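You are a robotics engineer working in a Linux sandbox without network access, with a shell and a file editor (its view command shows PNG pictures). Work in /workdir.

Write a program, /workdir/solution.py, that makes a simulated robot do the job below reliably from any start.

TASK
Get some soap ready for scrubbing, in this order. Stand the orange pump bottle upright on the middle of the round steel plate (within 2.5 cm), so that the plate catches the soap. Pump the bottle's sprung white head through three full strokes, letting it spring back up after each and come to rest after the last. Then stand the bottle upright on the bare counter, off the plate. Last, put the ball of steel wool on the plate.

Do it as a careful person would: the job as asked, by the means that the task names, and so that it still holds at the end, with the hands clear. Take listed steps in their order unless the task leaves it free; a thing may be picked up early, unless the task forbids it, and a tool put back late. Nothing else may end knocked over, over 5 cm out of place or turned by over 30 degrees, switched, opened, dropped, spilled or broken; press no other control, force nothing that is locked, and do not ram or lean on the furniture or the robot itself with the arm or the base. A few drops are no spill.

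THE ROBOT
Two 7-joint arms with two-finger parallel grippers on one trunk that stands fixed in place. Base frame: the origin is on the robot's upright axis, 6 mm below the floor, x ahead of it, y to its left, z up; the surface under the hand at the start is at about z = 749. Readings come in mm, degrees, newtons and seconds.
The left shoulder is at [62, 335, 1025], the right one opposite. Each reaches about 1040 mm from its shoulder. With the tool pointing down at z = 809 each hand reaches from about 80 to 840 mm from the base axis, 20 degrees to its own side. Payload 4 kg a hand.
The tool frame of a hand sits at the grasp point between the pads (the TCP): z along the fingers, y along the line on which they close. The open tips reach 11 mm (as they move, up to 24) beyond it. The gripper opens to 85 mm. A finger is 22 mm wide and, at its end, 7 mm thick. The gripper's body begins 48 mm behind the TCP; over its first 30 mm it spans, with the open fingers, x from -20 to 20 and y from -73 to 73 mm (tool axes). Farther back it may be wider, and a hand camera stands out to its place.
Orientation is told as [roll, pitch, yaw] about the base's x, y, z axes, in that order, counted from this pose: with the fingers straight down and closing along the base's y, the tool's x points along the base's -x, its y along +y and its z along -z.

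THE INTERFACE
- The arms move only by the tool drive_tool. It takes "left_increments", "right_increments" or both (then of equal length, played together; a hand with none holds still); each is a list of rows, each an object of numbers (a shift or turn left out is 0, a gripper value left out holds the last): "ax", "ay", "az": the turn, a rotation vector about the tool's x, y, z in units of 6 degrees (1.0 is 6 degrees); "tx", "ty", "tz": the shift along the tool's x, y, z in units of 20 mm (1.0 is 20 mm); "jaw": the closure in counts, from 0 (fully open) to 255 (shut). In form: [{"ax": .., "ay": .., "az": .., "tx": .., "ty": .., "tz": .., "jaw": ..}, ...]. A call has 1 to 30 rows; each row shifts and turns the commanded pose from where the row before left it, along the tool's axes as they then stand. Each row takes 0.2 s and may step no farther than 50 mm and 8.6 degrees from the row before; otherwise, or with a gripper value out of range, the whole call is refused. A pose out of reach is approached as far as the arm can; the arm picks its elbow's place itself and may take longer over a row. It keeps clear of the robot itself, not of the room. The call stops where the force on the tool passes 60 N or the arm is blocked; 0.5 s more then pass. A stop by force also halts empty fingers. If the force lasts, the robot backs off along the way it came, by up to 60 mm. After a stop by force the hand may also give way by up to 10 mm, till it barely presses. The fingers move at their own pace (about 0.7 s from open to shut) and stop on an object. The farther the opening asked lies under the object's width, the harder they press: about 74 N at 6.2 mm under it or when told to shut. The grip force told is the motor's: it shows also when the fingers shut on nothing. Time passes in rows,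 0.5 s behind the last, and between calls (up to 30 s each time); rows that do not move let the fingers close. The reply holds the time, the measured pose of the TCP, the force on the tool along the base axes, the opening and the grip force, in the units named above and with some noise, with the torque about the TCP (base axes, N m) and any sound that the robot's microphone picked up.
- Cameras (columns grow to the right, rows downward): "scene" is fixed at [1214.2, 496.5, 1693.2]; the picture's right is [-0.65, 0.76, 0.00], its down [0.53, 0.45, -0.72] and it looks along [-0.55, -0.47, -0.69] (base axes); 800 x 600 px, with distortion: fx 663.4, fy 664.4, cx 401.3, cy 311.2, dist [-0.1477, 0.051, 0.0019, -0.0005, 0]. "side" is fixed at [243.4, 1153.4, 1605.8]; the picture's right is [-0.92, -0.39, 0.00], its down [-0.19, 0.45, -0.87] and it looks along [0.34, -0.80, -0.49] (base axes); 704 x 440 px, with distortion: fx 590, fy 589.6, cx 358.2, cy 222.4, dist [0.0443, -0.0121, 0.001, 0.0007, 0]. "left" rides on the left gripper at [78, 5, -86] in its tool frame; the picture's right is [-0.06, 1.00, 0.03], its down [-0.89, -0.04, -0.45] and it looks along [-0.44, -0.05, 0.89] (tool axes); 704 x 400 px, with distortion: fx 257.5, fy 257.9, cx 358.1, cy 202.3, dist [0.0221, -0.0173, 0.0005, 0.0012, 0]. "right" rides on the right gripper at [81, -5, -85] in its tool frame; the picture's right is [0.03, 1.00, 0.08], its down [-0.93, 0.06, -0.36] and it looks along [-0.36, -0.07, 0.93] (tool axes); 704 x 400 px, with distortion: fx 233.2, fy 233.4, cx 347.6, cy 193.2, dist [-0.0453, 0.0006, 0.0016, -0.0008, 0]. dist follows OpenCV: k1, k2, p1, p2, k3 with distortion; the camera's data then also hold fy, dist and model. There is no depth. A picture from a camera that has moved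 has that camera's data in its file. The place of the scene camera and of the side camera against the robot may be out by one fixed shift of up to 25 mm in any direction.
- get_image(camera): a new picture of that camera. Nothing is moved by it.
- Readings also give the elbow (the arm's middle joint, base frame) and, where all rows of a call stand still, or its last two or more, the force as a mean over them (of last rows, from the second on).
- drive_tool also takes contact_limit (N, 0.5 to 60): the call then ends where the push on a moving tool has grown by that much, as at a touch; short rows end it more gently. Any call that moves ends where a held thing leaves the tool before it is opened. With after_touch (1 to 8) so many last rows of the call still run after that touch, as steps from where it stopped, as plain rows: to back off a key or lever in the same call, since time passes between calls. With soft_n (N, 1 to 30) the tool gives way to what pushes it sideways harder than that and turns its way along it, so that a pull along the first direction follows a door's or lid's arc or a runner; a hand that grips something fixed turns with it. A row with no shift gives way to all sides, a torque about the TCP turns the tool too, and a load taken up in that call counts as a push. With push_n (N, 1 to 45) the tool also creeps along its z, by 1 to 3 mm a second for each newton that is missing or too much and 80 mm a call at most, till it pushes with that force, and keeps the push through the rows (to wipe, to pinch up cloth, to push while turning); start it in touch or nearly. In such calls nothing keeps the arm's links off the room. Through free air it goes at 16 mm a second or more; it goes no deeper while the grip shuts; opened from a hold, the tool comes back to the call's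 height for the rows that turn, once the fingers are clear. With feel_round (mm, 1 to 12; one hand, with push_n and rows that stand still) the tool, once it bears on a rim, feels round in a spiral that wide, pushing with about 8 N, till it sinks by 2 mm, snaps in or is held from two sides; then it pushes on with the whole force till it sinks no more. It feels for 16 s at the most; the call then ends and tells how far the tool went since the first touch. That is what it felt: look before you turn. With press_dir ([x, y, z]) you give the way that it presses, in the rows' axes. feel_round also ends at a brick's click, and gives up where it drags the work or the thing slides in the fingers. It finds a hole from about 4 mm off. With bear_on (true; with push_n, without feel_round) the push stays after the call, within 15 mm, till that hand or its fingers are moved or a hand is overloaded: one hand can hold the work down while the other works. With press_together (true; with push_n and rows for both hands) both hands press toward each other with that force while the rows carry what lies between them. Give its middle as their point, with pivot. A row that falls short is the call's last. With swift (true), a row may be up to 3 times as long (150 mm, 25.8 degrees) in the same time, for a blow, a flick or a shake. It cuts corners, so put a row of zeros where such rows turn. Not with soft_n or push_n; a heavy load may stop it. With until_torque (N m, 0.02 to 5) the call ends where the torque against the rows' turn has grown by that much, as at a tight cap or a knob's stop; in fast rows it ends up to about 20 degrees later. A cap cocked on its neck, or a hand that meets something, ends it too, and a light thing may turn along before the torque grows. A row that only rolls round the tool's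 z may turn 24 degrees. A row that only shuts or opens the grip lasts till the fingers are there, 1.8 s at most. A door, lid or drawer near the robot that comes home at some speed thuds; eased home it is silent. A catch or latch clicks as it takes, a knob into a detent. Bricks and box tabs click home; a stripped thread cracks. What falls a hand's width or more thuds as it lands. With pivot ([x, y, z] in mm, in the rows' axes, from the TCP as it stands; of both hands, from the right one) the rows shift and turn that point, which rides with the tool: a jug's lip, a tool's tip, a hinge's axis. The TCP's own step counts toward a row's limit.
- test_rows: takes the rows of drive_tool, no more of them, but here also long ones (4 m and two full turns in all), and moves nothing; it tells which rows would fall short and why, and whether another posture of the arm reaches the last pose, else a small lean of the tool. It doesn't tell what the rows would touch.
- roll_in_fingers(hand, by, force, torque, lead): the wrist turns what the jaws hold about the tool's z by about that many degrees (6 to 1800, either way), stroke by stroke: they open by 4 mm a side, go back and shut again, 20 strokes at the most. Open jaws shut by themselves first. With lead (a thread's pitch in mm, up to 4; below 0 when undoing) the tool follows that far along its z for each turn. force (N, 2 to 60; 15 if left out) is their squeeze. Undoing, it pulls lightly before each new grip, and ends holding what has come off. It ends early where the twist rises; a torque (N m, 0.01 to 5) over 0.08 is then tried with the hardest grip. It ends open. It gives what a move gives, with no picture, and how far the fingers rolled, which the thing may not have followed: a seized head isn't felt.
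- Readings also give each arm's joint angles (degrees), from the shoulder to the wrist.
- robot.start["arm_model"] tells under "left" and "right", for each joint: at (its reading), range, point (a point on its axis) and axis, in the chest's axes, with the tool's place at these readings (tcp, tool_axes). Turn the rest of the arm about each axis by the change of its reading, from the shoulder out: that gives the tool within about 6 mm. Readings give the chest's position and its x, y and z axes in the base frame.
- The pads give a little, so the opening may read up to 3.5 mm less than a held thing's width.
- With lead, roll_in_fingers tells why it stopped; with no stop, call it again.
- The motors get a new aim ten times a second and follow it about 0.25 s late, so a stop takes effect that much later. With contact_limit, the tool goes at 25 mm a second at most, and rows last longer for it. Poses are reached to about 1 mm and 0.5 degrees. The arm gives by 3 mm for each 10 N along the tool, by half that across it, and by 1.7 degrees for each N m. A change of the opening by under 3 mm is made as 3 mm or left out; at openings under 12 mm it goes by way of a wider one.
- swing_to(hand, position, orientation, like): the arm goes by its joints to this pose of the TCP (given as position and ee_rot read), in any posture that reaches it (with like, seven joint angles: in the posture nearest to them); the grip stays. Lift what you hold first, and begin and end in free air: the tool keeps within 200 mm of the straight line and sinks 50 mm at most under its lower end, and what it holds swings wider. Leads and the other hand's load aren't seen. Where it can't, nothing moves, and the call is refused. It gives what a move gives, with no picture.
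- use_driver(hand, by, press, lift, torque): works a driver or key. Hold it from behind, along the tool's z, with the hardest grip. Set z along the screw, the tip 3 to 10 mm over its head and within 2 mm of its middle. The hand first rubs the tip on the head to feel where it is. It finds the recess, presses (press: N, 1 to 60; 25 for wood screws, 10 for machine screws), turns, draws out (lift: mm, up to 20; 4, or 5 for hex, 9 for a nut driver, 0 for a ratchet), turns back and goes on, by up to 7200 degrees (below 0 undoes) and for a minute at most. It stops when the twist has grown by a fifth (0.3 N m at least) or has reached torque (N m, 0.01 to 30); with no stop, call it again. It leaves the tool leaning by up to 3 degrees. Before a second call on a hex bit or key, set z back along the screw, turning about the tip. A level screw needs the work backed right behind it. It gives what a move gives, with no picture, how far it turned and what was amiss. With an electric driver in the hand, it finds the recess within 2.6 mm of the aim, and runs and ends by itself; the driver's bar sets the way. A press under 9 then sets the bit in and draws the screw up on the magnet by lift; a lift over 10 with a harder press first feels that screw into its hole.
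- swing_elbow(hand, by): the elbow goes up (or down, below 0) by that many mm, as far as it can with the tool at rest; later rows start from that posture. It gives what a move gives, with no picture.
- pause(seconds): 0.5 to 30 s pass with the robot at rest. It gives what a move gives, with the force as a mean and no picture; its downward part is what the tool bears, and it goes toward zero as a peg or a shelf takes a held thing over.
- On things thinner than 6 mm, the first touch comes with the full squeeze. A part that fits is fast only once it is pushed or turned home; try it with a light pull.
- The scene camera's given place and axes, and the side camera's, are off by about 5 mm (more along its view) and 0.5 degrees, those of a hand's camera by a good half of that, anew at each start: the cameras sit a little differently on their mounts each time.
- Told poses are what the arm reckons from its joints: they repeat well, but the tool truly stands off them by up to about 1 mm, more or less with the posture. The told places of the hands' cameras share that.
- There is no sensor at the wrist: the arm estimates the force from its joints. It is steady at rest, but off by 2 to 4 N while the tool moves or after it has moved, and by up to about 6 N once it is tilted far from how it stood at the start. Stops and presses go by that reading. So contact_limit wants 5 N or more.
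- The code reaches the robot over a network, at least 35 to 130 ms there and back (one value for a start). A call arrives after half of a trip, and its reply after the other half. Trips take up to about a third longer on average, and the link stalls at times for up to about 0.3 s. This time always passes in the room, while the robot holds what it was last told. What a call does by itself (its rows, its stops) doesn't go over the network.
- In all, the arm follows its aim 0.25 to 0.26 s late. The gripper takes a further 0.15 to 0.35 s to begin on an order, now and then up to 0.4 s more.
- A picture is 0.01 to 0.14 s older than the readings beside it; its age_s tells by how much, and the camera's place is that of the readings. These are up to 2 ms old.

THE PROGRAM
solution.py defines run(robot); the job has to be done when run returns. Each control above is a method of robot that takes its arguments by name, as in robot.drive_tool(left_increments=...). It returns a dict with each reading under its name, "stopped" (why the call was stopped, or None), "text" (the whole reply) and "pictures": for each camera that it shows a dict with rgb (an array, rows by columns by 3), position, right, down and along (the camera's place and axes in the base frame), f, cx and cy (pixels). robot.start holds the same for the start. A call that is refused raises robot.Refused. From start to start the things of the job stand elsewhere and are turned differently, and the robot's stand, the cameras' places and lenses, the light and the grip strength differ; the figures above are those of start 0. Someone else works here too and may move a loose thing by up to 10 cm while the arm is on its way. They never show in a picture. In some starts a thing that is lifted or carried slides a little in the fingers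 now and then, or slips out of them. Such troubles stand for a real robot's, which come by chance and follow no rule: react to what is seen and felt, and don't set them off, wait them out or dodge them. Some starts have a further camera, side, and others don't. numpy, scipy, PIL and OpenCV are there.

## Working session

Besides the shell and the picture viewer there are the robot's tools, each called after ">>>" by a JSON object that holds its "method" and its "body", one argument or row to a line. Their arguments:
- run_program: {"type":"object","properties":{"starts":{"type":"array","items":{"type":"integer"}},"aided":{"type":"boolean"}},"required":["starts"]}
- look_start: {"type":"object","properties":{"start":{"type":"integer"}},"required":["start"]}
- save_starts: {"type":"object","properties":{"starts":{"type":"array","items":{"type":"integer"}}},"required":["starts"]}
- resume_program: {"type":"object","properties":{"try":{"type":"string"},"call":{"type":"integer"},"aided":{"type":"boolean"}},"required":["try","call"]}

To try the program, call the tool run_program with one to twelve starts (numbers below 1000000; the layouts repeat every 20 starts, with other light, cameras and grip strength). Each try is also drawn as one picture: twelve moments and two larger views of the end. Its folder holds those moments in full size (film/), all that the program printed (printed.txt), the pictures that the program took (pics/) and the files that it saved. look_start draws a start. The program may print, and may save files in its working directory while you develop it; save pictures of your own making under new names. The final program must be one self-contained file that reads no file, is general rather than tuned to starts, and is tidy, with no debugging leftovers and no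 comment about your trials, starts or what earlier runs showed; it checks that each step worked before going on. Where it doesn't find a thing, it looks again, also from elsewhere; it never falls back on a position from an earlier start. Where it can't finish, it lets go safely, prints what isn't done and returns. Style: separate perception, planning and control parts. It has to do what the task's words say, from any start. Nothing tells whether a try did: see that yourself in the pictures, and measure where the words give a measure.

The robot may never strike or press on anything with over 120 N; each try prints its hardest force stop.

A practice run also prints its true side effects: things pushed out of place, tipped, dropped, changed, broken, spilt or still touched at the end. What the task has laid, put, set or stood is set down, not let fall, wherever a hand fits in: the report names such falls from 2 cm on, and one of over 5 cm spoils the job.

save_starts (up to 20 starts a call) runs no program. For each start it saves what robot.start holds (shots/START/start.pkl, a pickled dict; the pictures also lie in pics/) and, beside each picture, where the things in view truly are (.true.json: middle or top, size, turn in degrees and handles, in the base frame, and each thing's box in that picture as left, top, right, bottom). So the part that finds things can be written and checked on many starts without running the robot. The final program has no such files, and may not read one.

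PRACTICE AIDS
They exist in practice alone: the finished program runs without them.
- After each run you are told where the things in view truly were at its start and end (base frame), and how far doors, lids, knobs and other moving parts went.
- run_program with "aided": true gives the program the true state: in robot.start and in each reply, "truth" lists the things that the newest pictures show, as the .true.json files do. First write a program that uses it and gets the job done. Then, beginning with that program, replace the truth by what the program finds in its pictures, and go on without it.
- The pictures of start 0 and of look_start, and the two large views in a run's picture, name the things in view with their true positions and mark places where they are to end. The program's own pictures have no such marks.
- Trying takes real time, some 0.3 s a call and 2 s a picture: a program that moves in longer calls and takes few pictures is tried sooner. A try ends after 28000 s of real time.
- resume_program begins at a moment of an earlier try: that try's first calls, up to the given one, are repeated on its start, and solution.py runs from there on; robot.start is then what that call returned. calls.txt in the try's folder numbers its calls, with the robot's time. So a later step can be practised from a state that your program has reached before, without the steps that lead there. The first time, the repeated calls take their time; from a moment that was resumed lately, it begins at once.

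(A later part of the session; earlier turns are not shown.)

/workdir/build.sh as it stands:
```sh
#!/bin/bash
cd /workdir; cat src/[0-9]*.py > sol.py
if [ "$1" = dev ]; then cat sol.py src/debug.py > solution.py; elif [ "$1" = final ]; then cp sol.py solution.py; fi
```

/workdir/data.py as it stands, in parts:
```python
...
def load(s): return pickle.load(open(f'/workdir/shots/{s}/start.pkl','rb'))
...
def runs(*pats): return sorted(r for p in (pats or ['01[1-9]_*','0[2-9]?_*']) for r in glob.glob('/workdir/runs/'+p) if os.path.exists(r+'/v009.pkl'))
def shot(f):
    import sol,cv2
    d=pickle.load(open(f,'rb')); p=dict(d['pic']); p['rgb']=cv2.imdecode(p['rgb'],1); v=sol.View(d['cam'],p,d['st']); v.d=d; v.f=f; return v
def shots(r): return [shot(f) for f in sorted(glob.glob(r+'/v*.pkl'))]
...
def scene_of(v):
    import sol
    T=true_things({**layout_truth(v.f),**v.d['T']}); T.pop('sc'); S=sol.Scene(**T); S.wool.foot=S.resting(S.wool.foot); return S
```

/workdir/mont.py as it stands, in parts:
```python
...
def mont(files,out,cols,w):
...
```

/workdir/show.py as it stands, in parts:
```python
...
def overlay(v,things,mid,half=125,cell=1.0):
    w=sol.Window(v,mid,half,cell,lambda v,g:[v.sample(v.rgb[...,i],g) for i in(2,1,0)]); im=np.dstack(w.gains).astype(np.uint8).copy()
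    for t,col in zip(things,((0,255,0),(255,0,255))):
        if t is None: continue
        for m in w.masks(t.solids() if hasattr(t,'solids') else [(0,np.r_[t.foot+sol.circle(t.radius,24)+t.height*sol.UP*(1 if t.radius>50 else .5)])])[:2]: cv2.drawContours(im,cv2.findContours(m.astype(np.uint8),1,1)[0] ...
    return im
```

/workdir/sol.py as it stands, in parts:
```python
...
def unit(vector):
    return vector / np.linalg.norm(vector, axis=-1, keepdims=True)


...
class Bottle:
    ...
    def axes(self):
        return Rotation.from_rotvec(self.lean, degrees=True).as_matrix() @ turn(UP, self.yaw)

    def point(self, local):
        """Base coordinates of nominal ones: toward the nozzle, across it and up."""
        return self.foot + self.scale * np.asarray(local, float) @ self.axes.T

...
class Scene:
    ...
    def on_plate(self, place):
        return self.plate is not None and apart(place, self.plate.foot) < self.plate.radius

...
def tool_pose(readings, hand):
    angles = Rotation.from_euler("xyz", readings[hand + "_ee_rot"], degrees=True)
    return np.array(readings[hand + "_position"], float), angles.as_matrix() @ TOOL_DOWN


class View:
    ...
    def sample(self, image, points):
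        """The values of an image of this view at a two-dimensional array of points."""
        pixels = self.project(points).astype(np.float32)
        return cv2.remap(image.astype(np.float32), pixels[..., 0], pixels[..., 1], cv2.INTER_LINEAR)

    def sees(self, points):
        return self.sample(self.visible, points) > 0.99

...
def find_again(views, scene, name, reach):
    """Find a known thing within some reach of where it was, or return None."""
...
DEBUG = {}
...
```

```bash
cd /workdir && cat data.py show.py t_near.py t_s.py mont.py; ls runs | tail -30; du -sh runs; df -h . | tail -1
```

```text
import json,glob,pickle,os,numpy as np
def starts(): return sorted((int(d) for d in os.listdir('/workdir/shots')),key=lambda s:(s%20,s))
def load(s): return pickle.load(open(f'/workdir/shots/{s}/start.pkl','rb'))
def truth(s):
    th={}
    for f in glob.glob(f'/workdir/shots/{s}/pics/*.true.json'):
        for t in json.load(open(f))['things']: th.setdefault(t['name'],t)
    return th
def views(s,side=True):
    import sol
    st=load(s); return st,[sol.View(c,p,st) for c,p in st['pictures'].items() if side or c!='side']
def true_things(t):
    import sol
    c=t['utility counter']; sc=c['size'][1]/978; z=c['top'][2]; b=t['hand wash bottle']
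    o=dict(sc=sc,counter=sol.Counter(np.array(c['top']),c['yaw']-270,1030*sc,431*sc),bottle=sol.Bottle(np.array([*b['centre'][:2],b['foot_top_z'][0]]),sc,sc,b['yaw']-90),
      plate=sol.Disc(np.array([*t['steel side plate']['centre'][:2],z]),83*sc,14.3*sc),wool=sol.Disc(np.array([*t['steel scourer']['centre'][:2],z]),33.5*sc,32*sc))
    if 'washing powder box' in t:
        k=t['washing powder box']; o['carton']=sol.Carton(np.array([*k['centre'][:2],z]),k['yaw'],np.array(k['size']))
    return o
def full_truth(s):
    return {**truth(s%20),**truth(s%20+20),**truth(s%20+5040),**(truth(s) if os.path.isdir(f'/workdir/shots/{s}') else {})}
def runs(*pats): return sorted(r for p in (pats or ['01[1-9]_*','0[2-9]?_*']) for r in glob.glob('/workdir/runs/'+p) if os.path.exists(r+'/v009.pkl'))
def shot(f):
    import sol,cv2
    d=pickle.load(open(f,'rb')); p=dict(d['pic']); p['rgb']=cv2.imdecode(p['rgb'],1); v=sol.View(d['cam'],p,d['st']); v.d=d; v.f=f; return v
def shots(r): return [shot(f) for f in sorted(glob.glob(r+'/v*.pkl'))]
_L={}
def layout_truth(r):
    s=int(r.split('start')[-1].split('/')[0])%20
    if s not in _L:
        t=full_truth(s)
        for q in runs('01[1-4]_*'):
            if int(q.split('start')[-1])%20==s:
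                T=pickle.load(open(sorted(glob.glob(q+'/v*.pkl'))[-1],'rb'))['T']
                if 'washing powder box' in T: t['washing powder box']=T['washing powder box']
        _L[s]=t
    return _L[s]
def scene_of(v):
    import sol
    T=true_things({**layout_truth(v.f),**v.d['T']}); T.pop('sc'); S=sol.Scene(**T); S.wool.foot=S.resting(S.wool.foot); return S
from data import *; import sol,cv2
def overlay(v,things,mid,half=125,cell=1.0):
    w=sol.Window(v,mid,half,cell,lambda v,g:[v.sample(v.rgb[...,i],g) for i in(2,1,0)]); im=np.dstack(w.gains).astype(np.uint8).copy()
    for t,col in zip(things,((0,255,0),(255,0,255))):
        if t is None: continue
        for m in w.masks(t.solids() if hasattr(t,'solids') else [(0,np.r_[t.foot+sol.circle(t.radius,24)+t.height*sol.UP*(1 if t.radius>50 else .5)])])[:2]: cv2.drawContours(im,cv2.findContours(m.astype(np.uint8),1,1)[0],-1,col,1)
    return im
from show import *; import sys,time
from dataclasses import replace
from multiprocessing import Pool
from mont import mont
np.set_printoptions(precision=1,suppress=True,linewidth=200)
def f(r):
    V=shots(r); R=[]; rng=np.random.default_rng(1)
    if r.endswith('013_start7'): V=V[:22]
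    S=pickle.load(open(r+'/scene.pkl','rb'))
    for i,v in enumerate(V):
        tg=v.d['tag']
        if i<9 or tg[0]=='survey': continue
        T=scene_of(v); n=lambda:np.r_[rng.normal(0,3,2),0]; S.counter.middle[2]=T.counter.middle[2]
        S.bottle=replace(S.bottle,foot=T.bottle.foot+n(),yaw=T.bottle.yaw+rng.normal(0,3)); S.plate=replace(S.plate,foot=T.plate.foot+n()); S.wool=replace(S.wool,foot=T.wool.foot+n())
        name='wool' if 'wool' in tg[0] else 'bottle'; on='P' if S.on_plate(getattr(T,name).foot) else 'C'
        for nm in ([name] if 'approach' in tg else ['plate',name]):
            t0=time.time(); t=getattr(T,nm)
            if 'carry' in tg and nm=='wool': continue
            held='carry' in tg and nm=='bottle'
            b=sol.find_held_bottle(v,S.bottle) if held else sol.find_again([v],S,nm,150); q=np.r_[sol.DEBUG.get(nm,0),0][:2]
            key=nm+('-held' if 'carry' in tg else '-pump' if tg[0]=='pump' else '-'+on)
            e=[sol.apart(b.foot,t.foot),(b.foot-t.foot)[2] if held else abs((b.yaw-t.yaw+180)%360-180)] if b else [99,99]
            R.append((key,np.r_[e,100*q,time.time()-t0],v.f[14:],overlay(v,[t,b],t.foot+(0,0,85 if nm=='bottle' else 10))))
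    return R
R=sum(Pool(2).map(f,runs(*sys.argv[1:])),[])
for k in sorted({r[0] for r in R}):
    E=np.array([r[1] for r in R if r[0]==k]); print(k,len(E),'xy',np.percentile(E[:,0],[50,90,100]),'yaw/z',np.percentile(E[:,1],[0,50,90,100]),'q',np.percentile(E[:,2],[0,10,50]),'q2 %.0f t %.1f'%(E[:,3].max(),E[:,4].mean()))
W=sorted(R,key=lambda r:-max(r[1][0],abs(r[1][1])*.6))[:12]; print([(w[0],w[2][:-4],*w[1][:3].round().tolist()) for w in W]); mont([w[3] for w in W],'m1.png',6,200)
from data import *; import sol,time,sys,cv2
from multiprocessing import Pool
from mont import mont
np.set_printoptions(precision=0,suppress=True,linewidth=200)
def ce(c,tc): m=tc.to_local(c.middle); return [m[0]-(c.length-tc.length)/2,m[0]+(c.length-tc.length)/2,m[1]-(c.depth-tc.depth)/2,m[1]+(c.depth-tc.depth)/2]
def f(r):
    V=[v for v in shots(r) if not v.d['tag'] or v.d['tag'][0] in('survey','__init__')]; T=scene_of(V[0]); z=min(V[0].d['st'][h+'_position'][2] for h in sol.HANDS); t0=time.time()
    F=[v for v in V if 'look_at' not in v.d['tag']]
    g=sol.first_sight([v for v in F if v.d['cam']!='side'],z-560,z-120) or sol.first_sight(F,z-560,z-120); S=sol.survey_scene(V,g); D=sol.DEBUG
    pickle.dump(S,open(r+'/scene.pkl','wb')); k=S.carton; e=lambda n:sol.apart(getattr(S,n).foot,getattr(T,n).foot) if getattr(S,n) else 999
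    ke=[e('carton'),(k.yaw-T.carton.yaw+90)%180-90,k.size[2]-T.carton.size[2]] if T.carton and k else [np.nan]*3
    G=S.counter.grid(3.0); v=V[-2]; im=v.sample(v.rgb,G).astype(np.uint8)[...,::-1].copy()
    if S.clutter: cv2.drawContours(im,cv2.findContours((S.clutter.gaps==0).astype(np.uint8),1,1)[0],-1,(0,0,255),1)
    return r[-8:],np.r_[ce(g.counter,T.counter),ce(S.counter,T.counter),e('bottle'),1000*(S.bottle.scale-T.bottle.scale),e('plate'),S.plate.radius-T.plate.radius,100*np.array(D['plate']),e('wool'),100*np.array(D['wool']),ke,time.time()-t0],im[::-1]
R=Pool(2).map(f,runs(*sys.argv[1:])); E=np.array([r[1] for r in R]); print('l r f b|l r f b|B s|P r e e2|W e e2|K yaw h|t'); print(np.nanpercentile(E,[0,15,50,85,100],axis=0))
for n,e,_ in R:
    if np.abs(e[[1,2,3,5,6,7]]).max()>30 or e[[8,10,14,17]].max()>12: print(n,e)
mont([r[2] for r in R[:20]],'m1.png',5,340)
import cv2,numpy as np,sys
def mont(files,out,cols,w):
    ims=[]
    for f in files:
        im=cv2.imread(f) if isinstance(f,str) else f
        h=int(im.shape[0]*w/im.shape[1]); ims.append(cv2.resize(im,(w,h),interpolation=cv2.INTER_AREA if w<im.shape[1] else cv2.INTER_CUBIC))
    H=max(i.shape[0] for i in ims)
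    ims=[cv2.copyMakeBorder(i,0,H-i.shape[0],0,0,0) for i in ims]
    while len(ims)%cols: ims.append(ims[0]*0)
    cv2.imwrite(out,np.vstack([np.hstack(ims[i:i+cols]) for i in range(0,len(ims),cols)]))
008_start106
008_start26
008_start46
008_start6
008_start66
008_start86
009_start126
009_start146
009_start166
009_start66
010_start0
010_start14
011_start0
011_start14
012_start1
012_start10
012_start3
012_start9
013_start11
013_start12
013_start13
013_start15
013_start16
013_start17
013_start2
013_start28
013_start4
013_start5
013_start6
013_start7
691M	runs
/dev/vda        252G  2.5G   79G   4% /
```

```bash
cd /workdir && export OMP_NUM_THREADS=1 && ./build.sh && time python t_near.py
```

```text
bottle-C 83 xy [ 2.5 99.  99. ] yaw/z [ 0.   0.7 99.  99. ] q [ 3.9 37.2 75.3] q2 0 t 0.1
bottle-P 68 xy [ 3.9 99.  99. ] yaw/z [ 0.   0.7 99.  99. ] q [-2.1 31.5 64.3] q2 0 t 0.1
bottle-held 33 xy [ 3.7  7.6 23.1] yaw/z [-19.9  -1.8   3.4   5.5] q [-2.1 20.  69.7] q2 0 t 0.0
bottle-pump 85 xy [ 4.4 75.3 99. ] yaw/z [  0.1   2.7  99.  168.1] q [22.7 40.1 68.8] q2 0 t 0.2
plate-C 18 xy [ 3.   6.2 99. ] yaw/z [ 0.  0.  0. 99.] q [ 5.1 39.2 54.1] q2 25 t 0.0
plate-P 31 xy [ 3.  12.9 99. ] yaw/z [ 0.  0.  0. 99.] q [23.  26.2 44.5] q2 29 t 0.0
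plate-held 47 xy [  2.8  13.8 268.8] yaw/z [ 0.  0.  0. 99.] q [22.1 31.8 44.9] q2 31 t 0.0
plate-pump 51 xy [3.3 4.7 5.7] yaw/z [0. 0. 0. 0.] q [29.1 33.4 45.4] q2 29 t 0.0
wool-C 42 xy [ 3.2  9.6 31. ] yaw/z [0. 0. 0. 0.] q [33.1 47.5 64.5] q2 32 t 0.0
wool-P 14 xy [ 4.1 13.4 22.1] yaw/z [0. 0. 0. 0.] q [33.9 39.4 57.4] q2 25 t 0.0
[('plate-held', '012_start9/v017', 269.0, 0.0, 26.0), ('plate-held', '012_start9/v032', 266.0, 0.0, 34.0), ('plate-held', '013_start5/v028', 151.0, 0.0, 25.0), ('bottle-pump', '013_start16/v018', 33.0, 168.0, 59.0), ('bottle-C', '011_start14/v011', 99.0, 99.0, 36.0), ('bottle-C', '011_start14/v012', 99.0, 99.0, 14.0), ('bottle-pump', '011_start14/v016', 99.0, 99.0, 37.0), ('bottle-pump', '011_start14/v017', 99.0, 99.0, 38.0), ('bottle-pump', '011_start14/v018', 99.0, 99.0, 38.0), ('bottle-pump', '011_start14/v019', 99.0, 99.0, 37.0), ('bottle-P', '011_start14/v021', 99.0, 99.0, 37.0), ('bottle-P', '011_start14/v022', 99.0, 99.0, 19.0)]
real	0m26.991s
user	0m51.480s
sys	0m1.264s
```

View /workdir/m1.png

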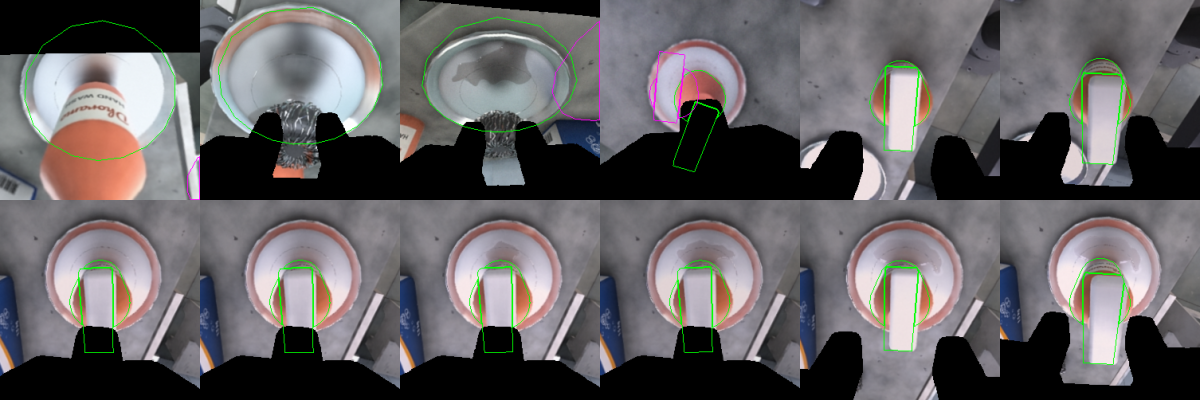

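```bash
cd /workdir && cat > seq.py <<'E'
from data import *; import sys,cv2
from mont import mont
r='runs/'+sys.argv[1]; ims=[]
for n in sys.argv[4:]:
    v=shot(f'{r}/v{int(n):03d}.pkl'); im=v.rgb[...,::-1].copy(); cv2.putText(im,f"{n} {v.d['cam'][0]} {' '.join(t[:8] for t in v.d['tag'][-3:])}",(5,22),0,0.7,(0,255,255),2); ims.append(im)
mont(ims,'m1.png',int(sys.argv[2]),int(sys.argv[3]))
E
cp m1.png m0.png; python seq.py 011_start14 4 480 10 11 12 13 14 15 16 17 20 21 22 23 24 25 26 27 && cp m1.png m2.png && cp m0.png m1.png
```

```text
Traceback (most recent call last):
  File "/workdir/seq.py", line 5, in <module>
    v=shot(f'{r}/v{int(n):03d}.pkl'); im=v.rgb[...,::-1].copy(); cv2.putText(im,f"{n} {v.d['cam'][0]} {' '.join(t[:8] for t in v.d['tag'][-3:])}",(5,22),0,0.7,(0,255,255),2); ims.append(im)
  File "/workdir/data.py", line 25, in shot
    d=pickle.load(open(f,'rb')); p=dict(d['pic']); p['rgb']=cv2.imdecode(p['rgb'],1); v=sol.View(d['cam'],p,d['st']); v.d=d; v.f=f; return v
                  ~~~~^^^^^^^^
FileNotFoundError: [Errno 2] No such file or directory: 'runs/011_start14/v025.pkl'
```

View /workdir/m2.png

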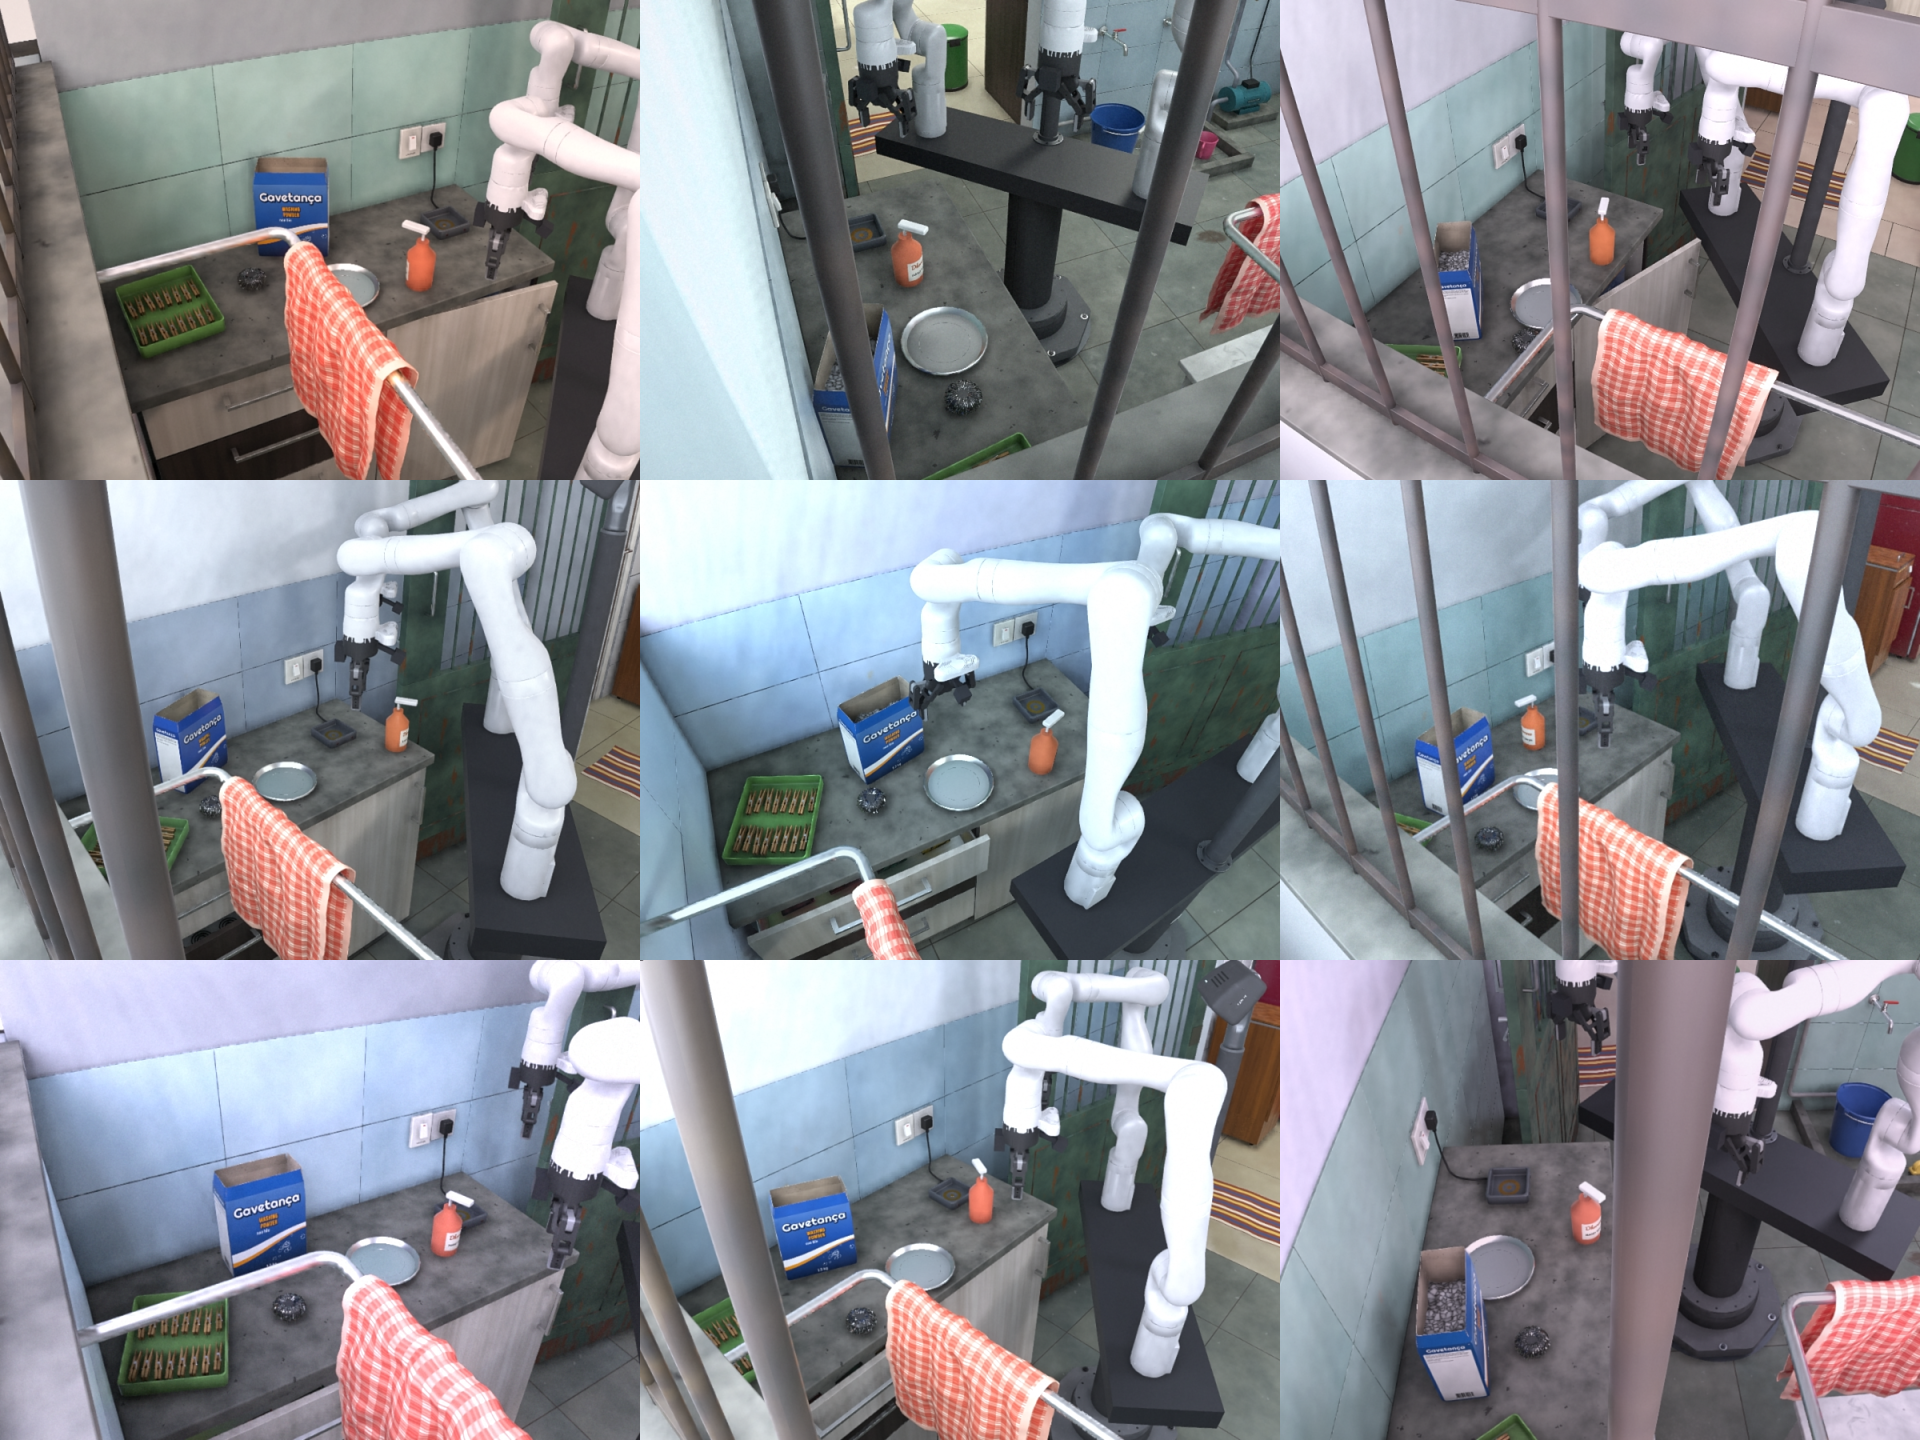

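```bash
cd /workdir && ls runs/013_start16 | tr '\n' ' '; python seq.py 013_start16 4 440 10 11 12 13 14 15 16 18 20 21 22 23 25 26 27 28
```

```text
calls.txt film film.png log.txt pics printed.txt scene.pkl solution.py v001.pkl v002.pkl v003.pkl v004.pkl v005.pkl v006.pkl v007.pkl v008.pkl v009.pkl v010.pkl v011.pkl v012.pkl v013.pkl v014.pkl v015.pkl v016.pkl v017.pkl v018.pkl v019.pkl v020.pkl v021.pkl v022.pkl v023.pkl v024.pkl v025.pkl v026.pkl v027.pkl v028.pkl v029.pkl 
```

View /workdir/m1.png

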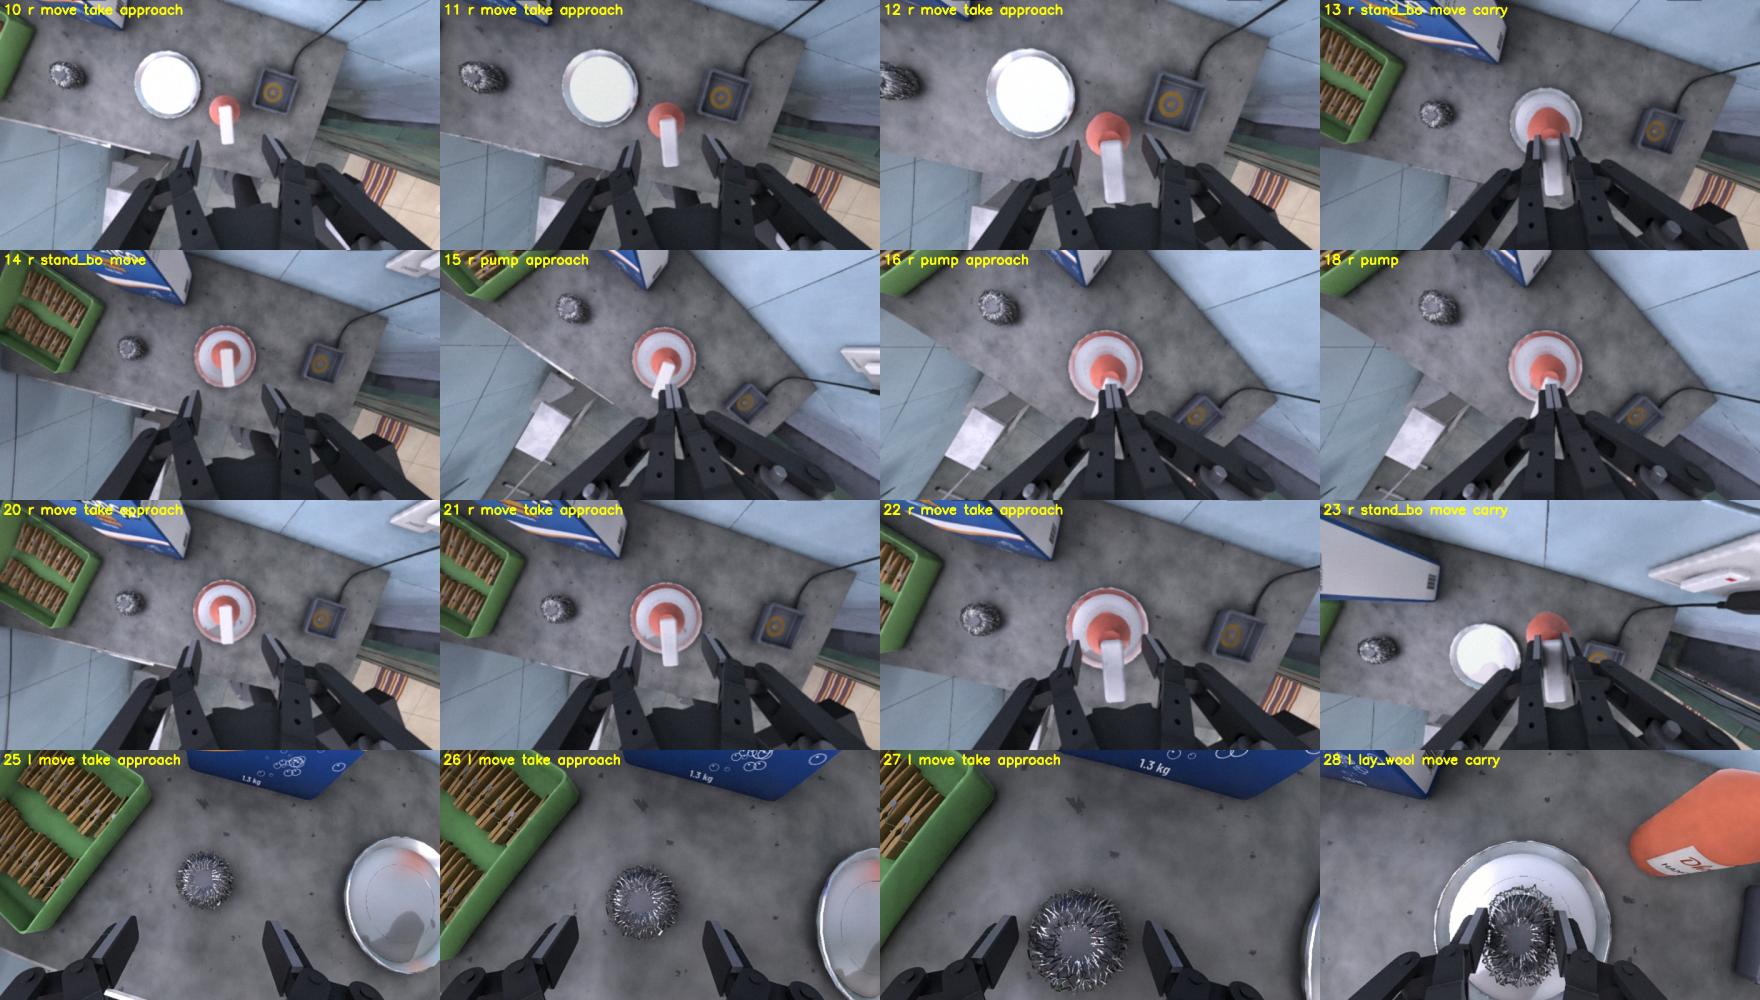

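```bash
cd /workdir && export OMP_NUM_THREADS=1 && cp -r src src_old2 && cat > t_w.py <<'E'
from show import *; import sys,time
from dataclasses import replace
from multiprocessing import Pool
from mont import mont
np.set_printoptions(precision=1,suppress=True,linewidth=200)
def f(r):
    R=[]; rng=np.random.default_rng(1); S=pickle.load(open(r+'/scene.pkl','rb'))
    for v in shots(r):
        tg=v.d['tag']
        if not tg or 'wool' not in tg[0] or 'carry' in tg: continue
        T=scene_of(v); S.counter.middle[2]=T.counter.middle[2]; S.bottle=replace(S.bottle,foot=T.bottle.foot,yaw=T.bottle.yaw); S.wool=replace(S.wool,foot=T.wool.foot+np.r_[rng.normal(0,3,2),0])
        b=sol.find_again([v],S,'wool',150); p,Rm=sol.tool_pose(v.d['st'],v.d['cam']); d=np.linalg.norm(p-T.wool.foot)
        e=(b.foot-T.wool.foot) if b else np.full(3,99.); y=Rm[:,1]; x=np.cross(sol.UP,y)
        R.append((('P' if S.on_plate(T.wool.foot) else 'C')+str(int(d//48)),np.r_[e@x,e@y,100*np.array(sol.DEBUG['wool'])],v.f[14:-4],overlay(v,[T.wool,b],T.wool.foot+(0,0,15),70,.7)))
    return R
R=sum(Pool(2).map(f,runs(*sys.argv[1:])),[])
for k in sorted({r[0] for r in R}):
    E=np.array([r[1] for r in R if r[0]==k]); print(k,len(E),*np.percentile(E,[0,15,50,85,100],axis=0).T)
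W=sorted(R,key=lambda r:-np.hypot(*r[1][:2]))[:12]; print([(w[0],w[2],*w[1][:3].round().tolist()) for w in W]); mont([w[3] for w in W],'m1.png',6,200)
E
python t_w.py
```

```text
C0 15 [-31.   -2.5  -0.6   1.8  14.2] [-4.5 -2.5  0.5  1.6  2. ] [33.4 51.7 62.7 64.9 65.9] [ 4.4  5.   6.5 11.7 24.2]
C1 15 [-22.9  -4.3  -1.3   0.2   7. ] [-4.4 -2.8 -0.6  1.6  2.4] [36.  59.6 65.9 68.2 68.8] [ 4.6  6.   8.8 13.6 23.2]
C2 15 [-11.2  -2.3  -1.    0.4   5.7] [-5.4 -2.5 -1.1  1.   2.6] [46.9 59.  66.4 68.4 69.3] [ 5.1  6.7 11.2 16.7 31.7]
P2 14 [-21.8  -8.8  -2.7  -1.1   3.3] [-4.9 -3.6 -2.2  0.5  2. ] [34.1 42.1 57.3 65.1 66.7] [ 6.6  7.3 11.5 17.3 25.1]
[('C0', '012_start3/v031', -31.0, 2.0, 34.0), ('C1', '012_start9/v030', -23.0, -4.0, 36.0), ('P2', '013_start5/v029', -22.0, -2.0, 42.0), ('P2', '012_start3/v033', -15.0, -4.0, 34.0), ('C0', '013_start5/v027', 14.0, 2.0, 51.0), ('C2', '012_start9/v029', -11.0, -5.0, 47.0), ('P2', '012_start9/v033', -9.0, -5.0, 38.0), ('C0', '012_start9/v031', 9.0, -3.0, 33.0), ('C1', '013_start5/v026', 7.0, -1.0, 59.0), ('P2', '013_start4/v029', -6.0, 2.0, 43.0), ('C2', '013_start5/v025', 6.0, 0.0, 59.0), ('C2', '013_start6/v025', -6.0, 1.0, 55.0)]
```

View /workdir/m1.png

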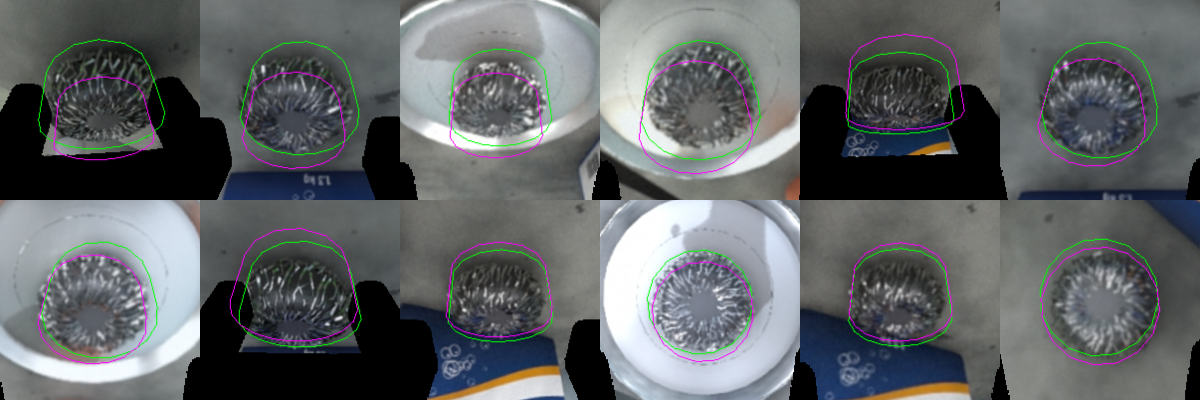

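```bash
cd /workdir && export OMP_NUM_THREADS=1 && cat > t_lab.py <<'E'
from data import *; import sol,cv2
# unwrap the bottle's wall in its own frame, averaged over views, to see where the label sits
acc={}
for r in runs():
    A=W=0
    for v in shots(r)[:14]:
        if not v.on_hand: continue
        b=scene_of(v).bottle; az=np.radians(np.arange(-180,180,2)); h=np.arange(120,0,-1.0); rad=np.interp(h,sol.BOTTLE_HEIGHTS,sol.BOTTLE_RADII)
        L=np.stack([rad[:,None]*np.cos(az),rad[:,None]*np.sin(az),h[:,None]+0*az],-1); P=b.point(L); N=np.stack([np.cos(az),np.sin(az),0*az],-1)@b.axes.T
        w=np.maximum((sol.unit(v.origin-P)*N).sum(-1)-0.3,0)**2*v.sees(P); A=A+w[...,None]*v.sample(v.rgb,P); W=W+w
    acc[r]=(A/(W[...,None]+1e-4)).astype(np.uint8)[...,::-1]
from mont import mont; mont(list(acc.values()),'m1.png',6,180)
E
python t_lab.py
```

```text
(no output)
```

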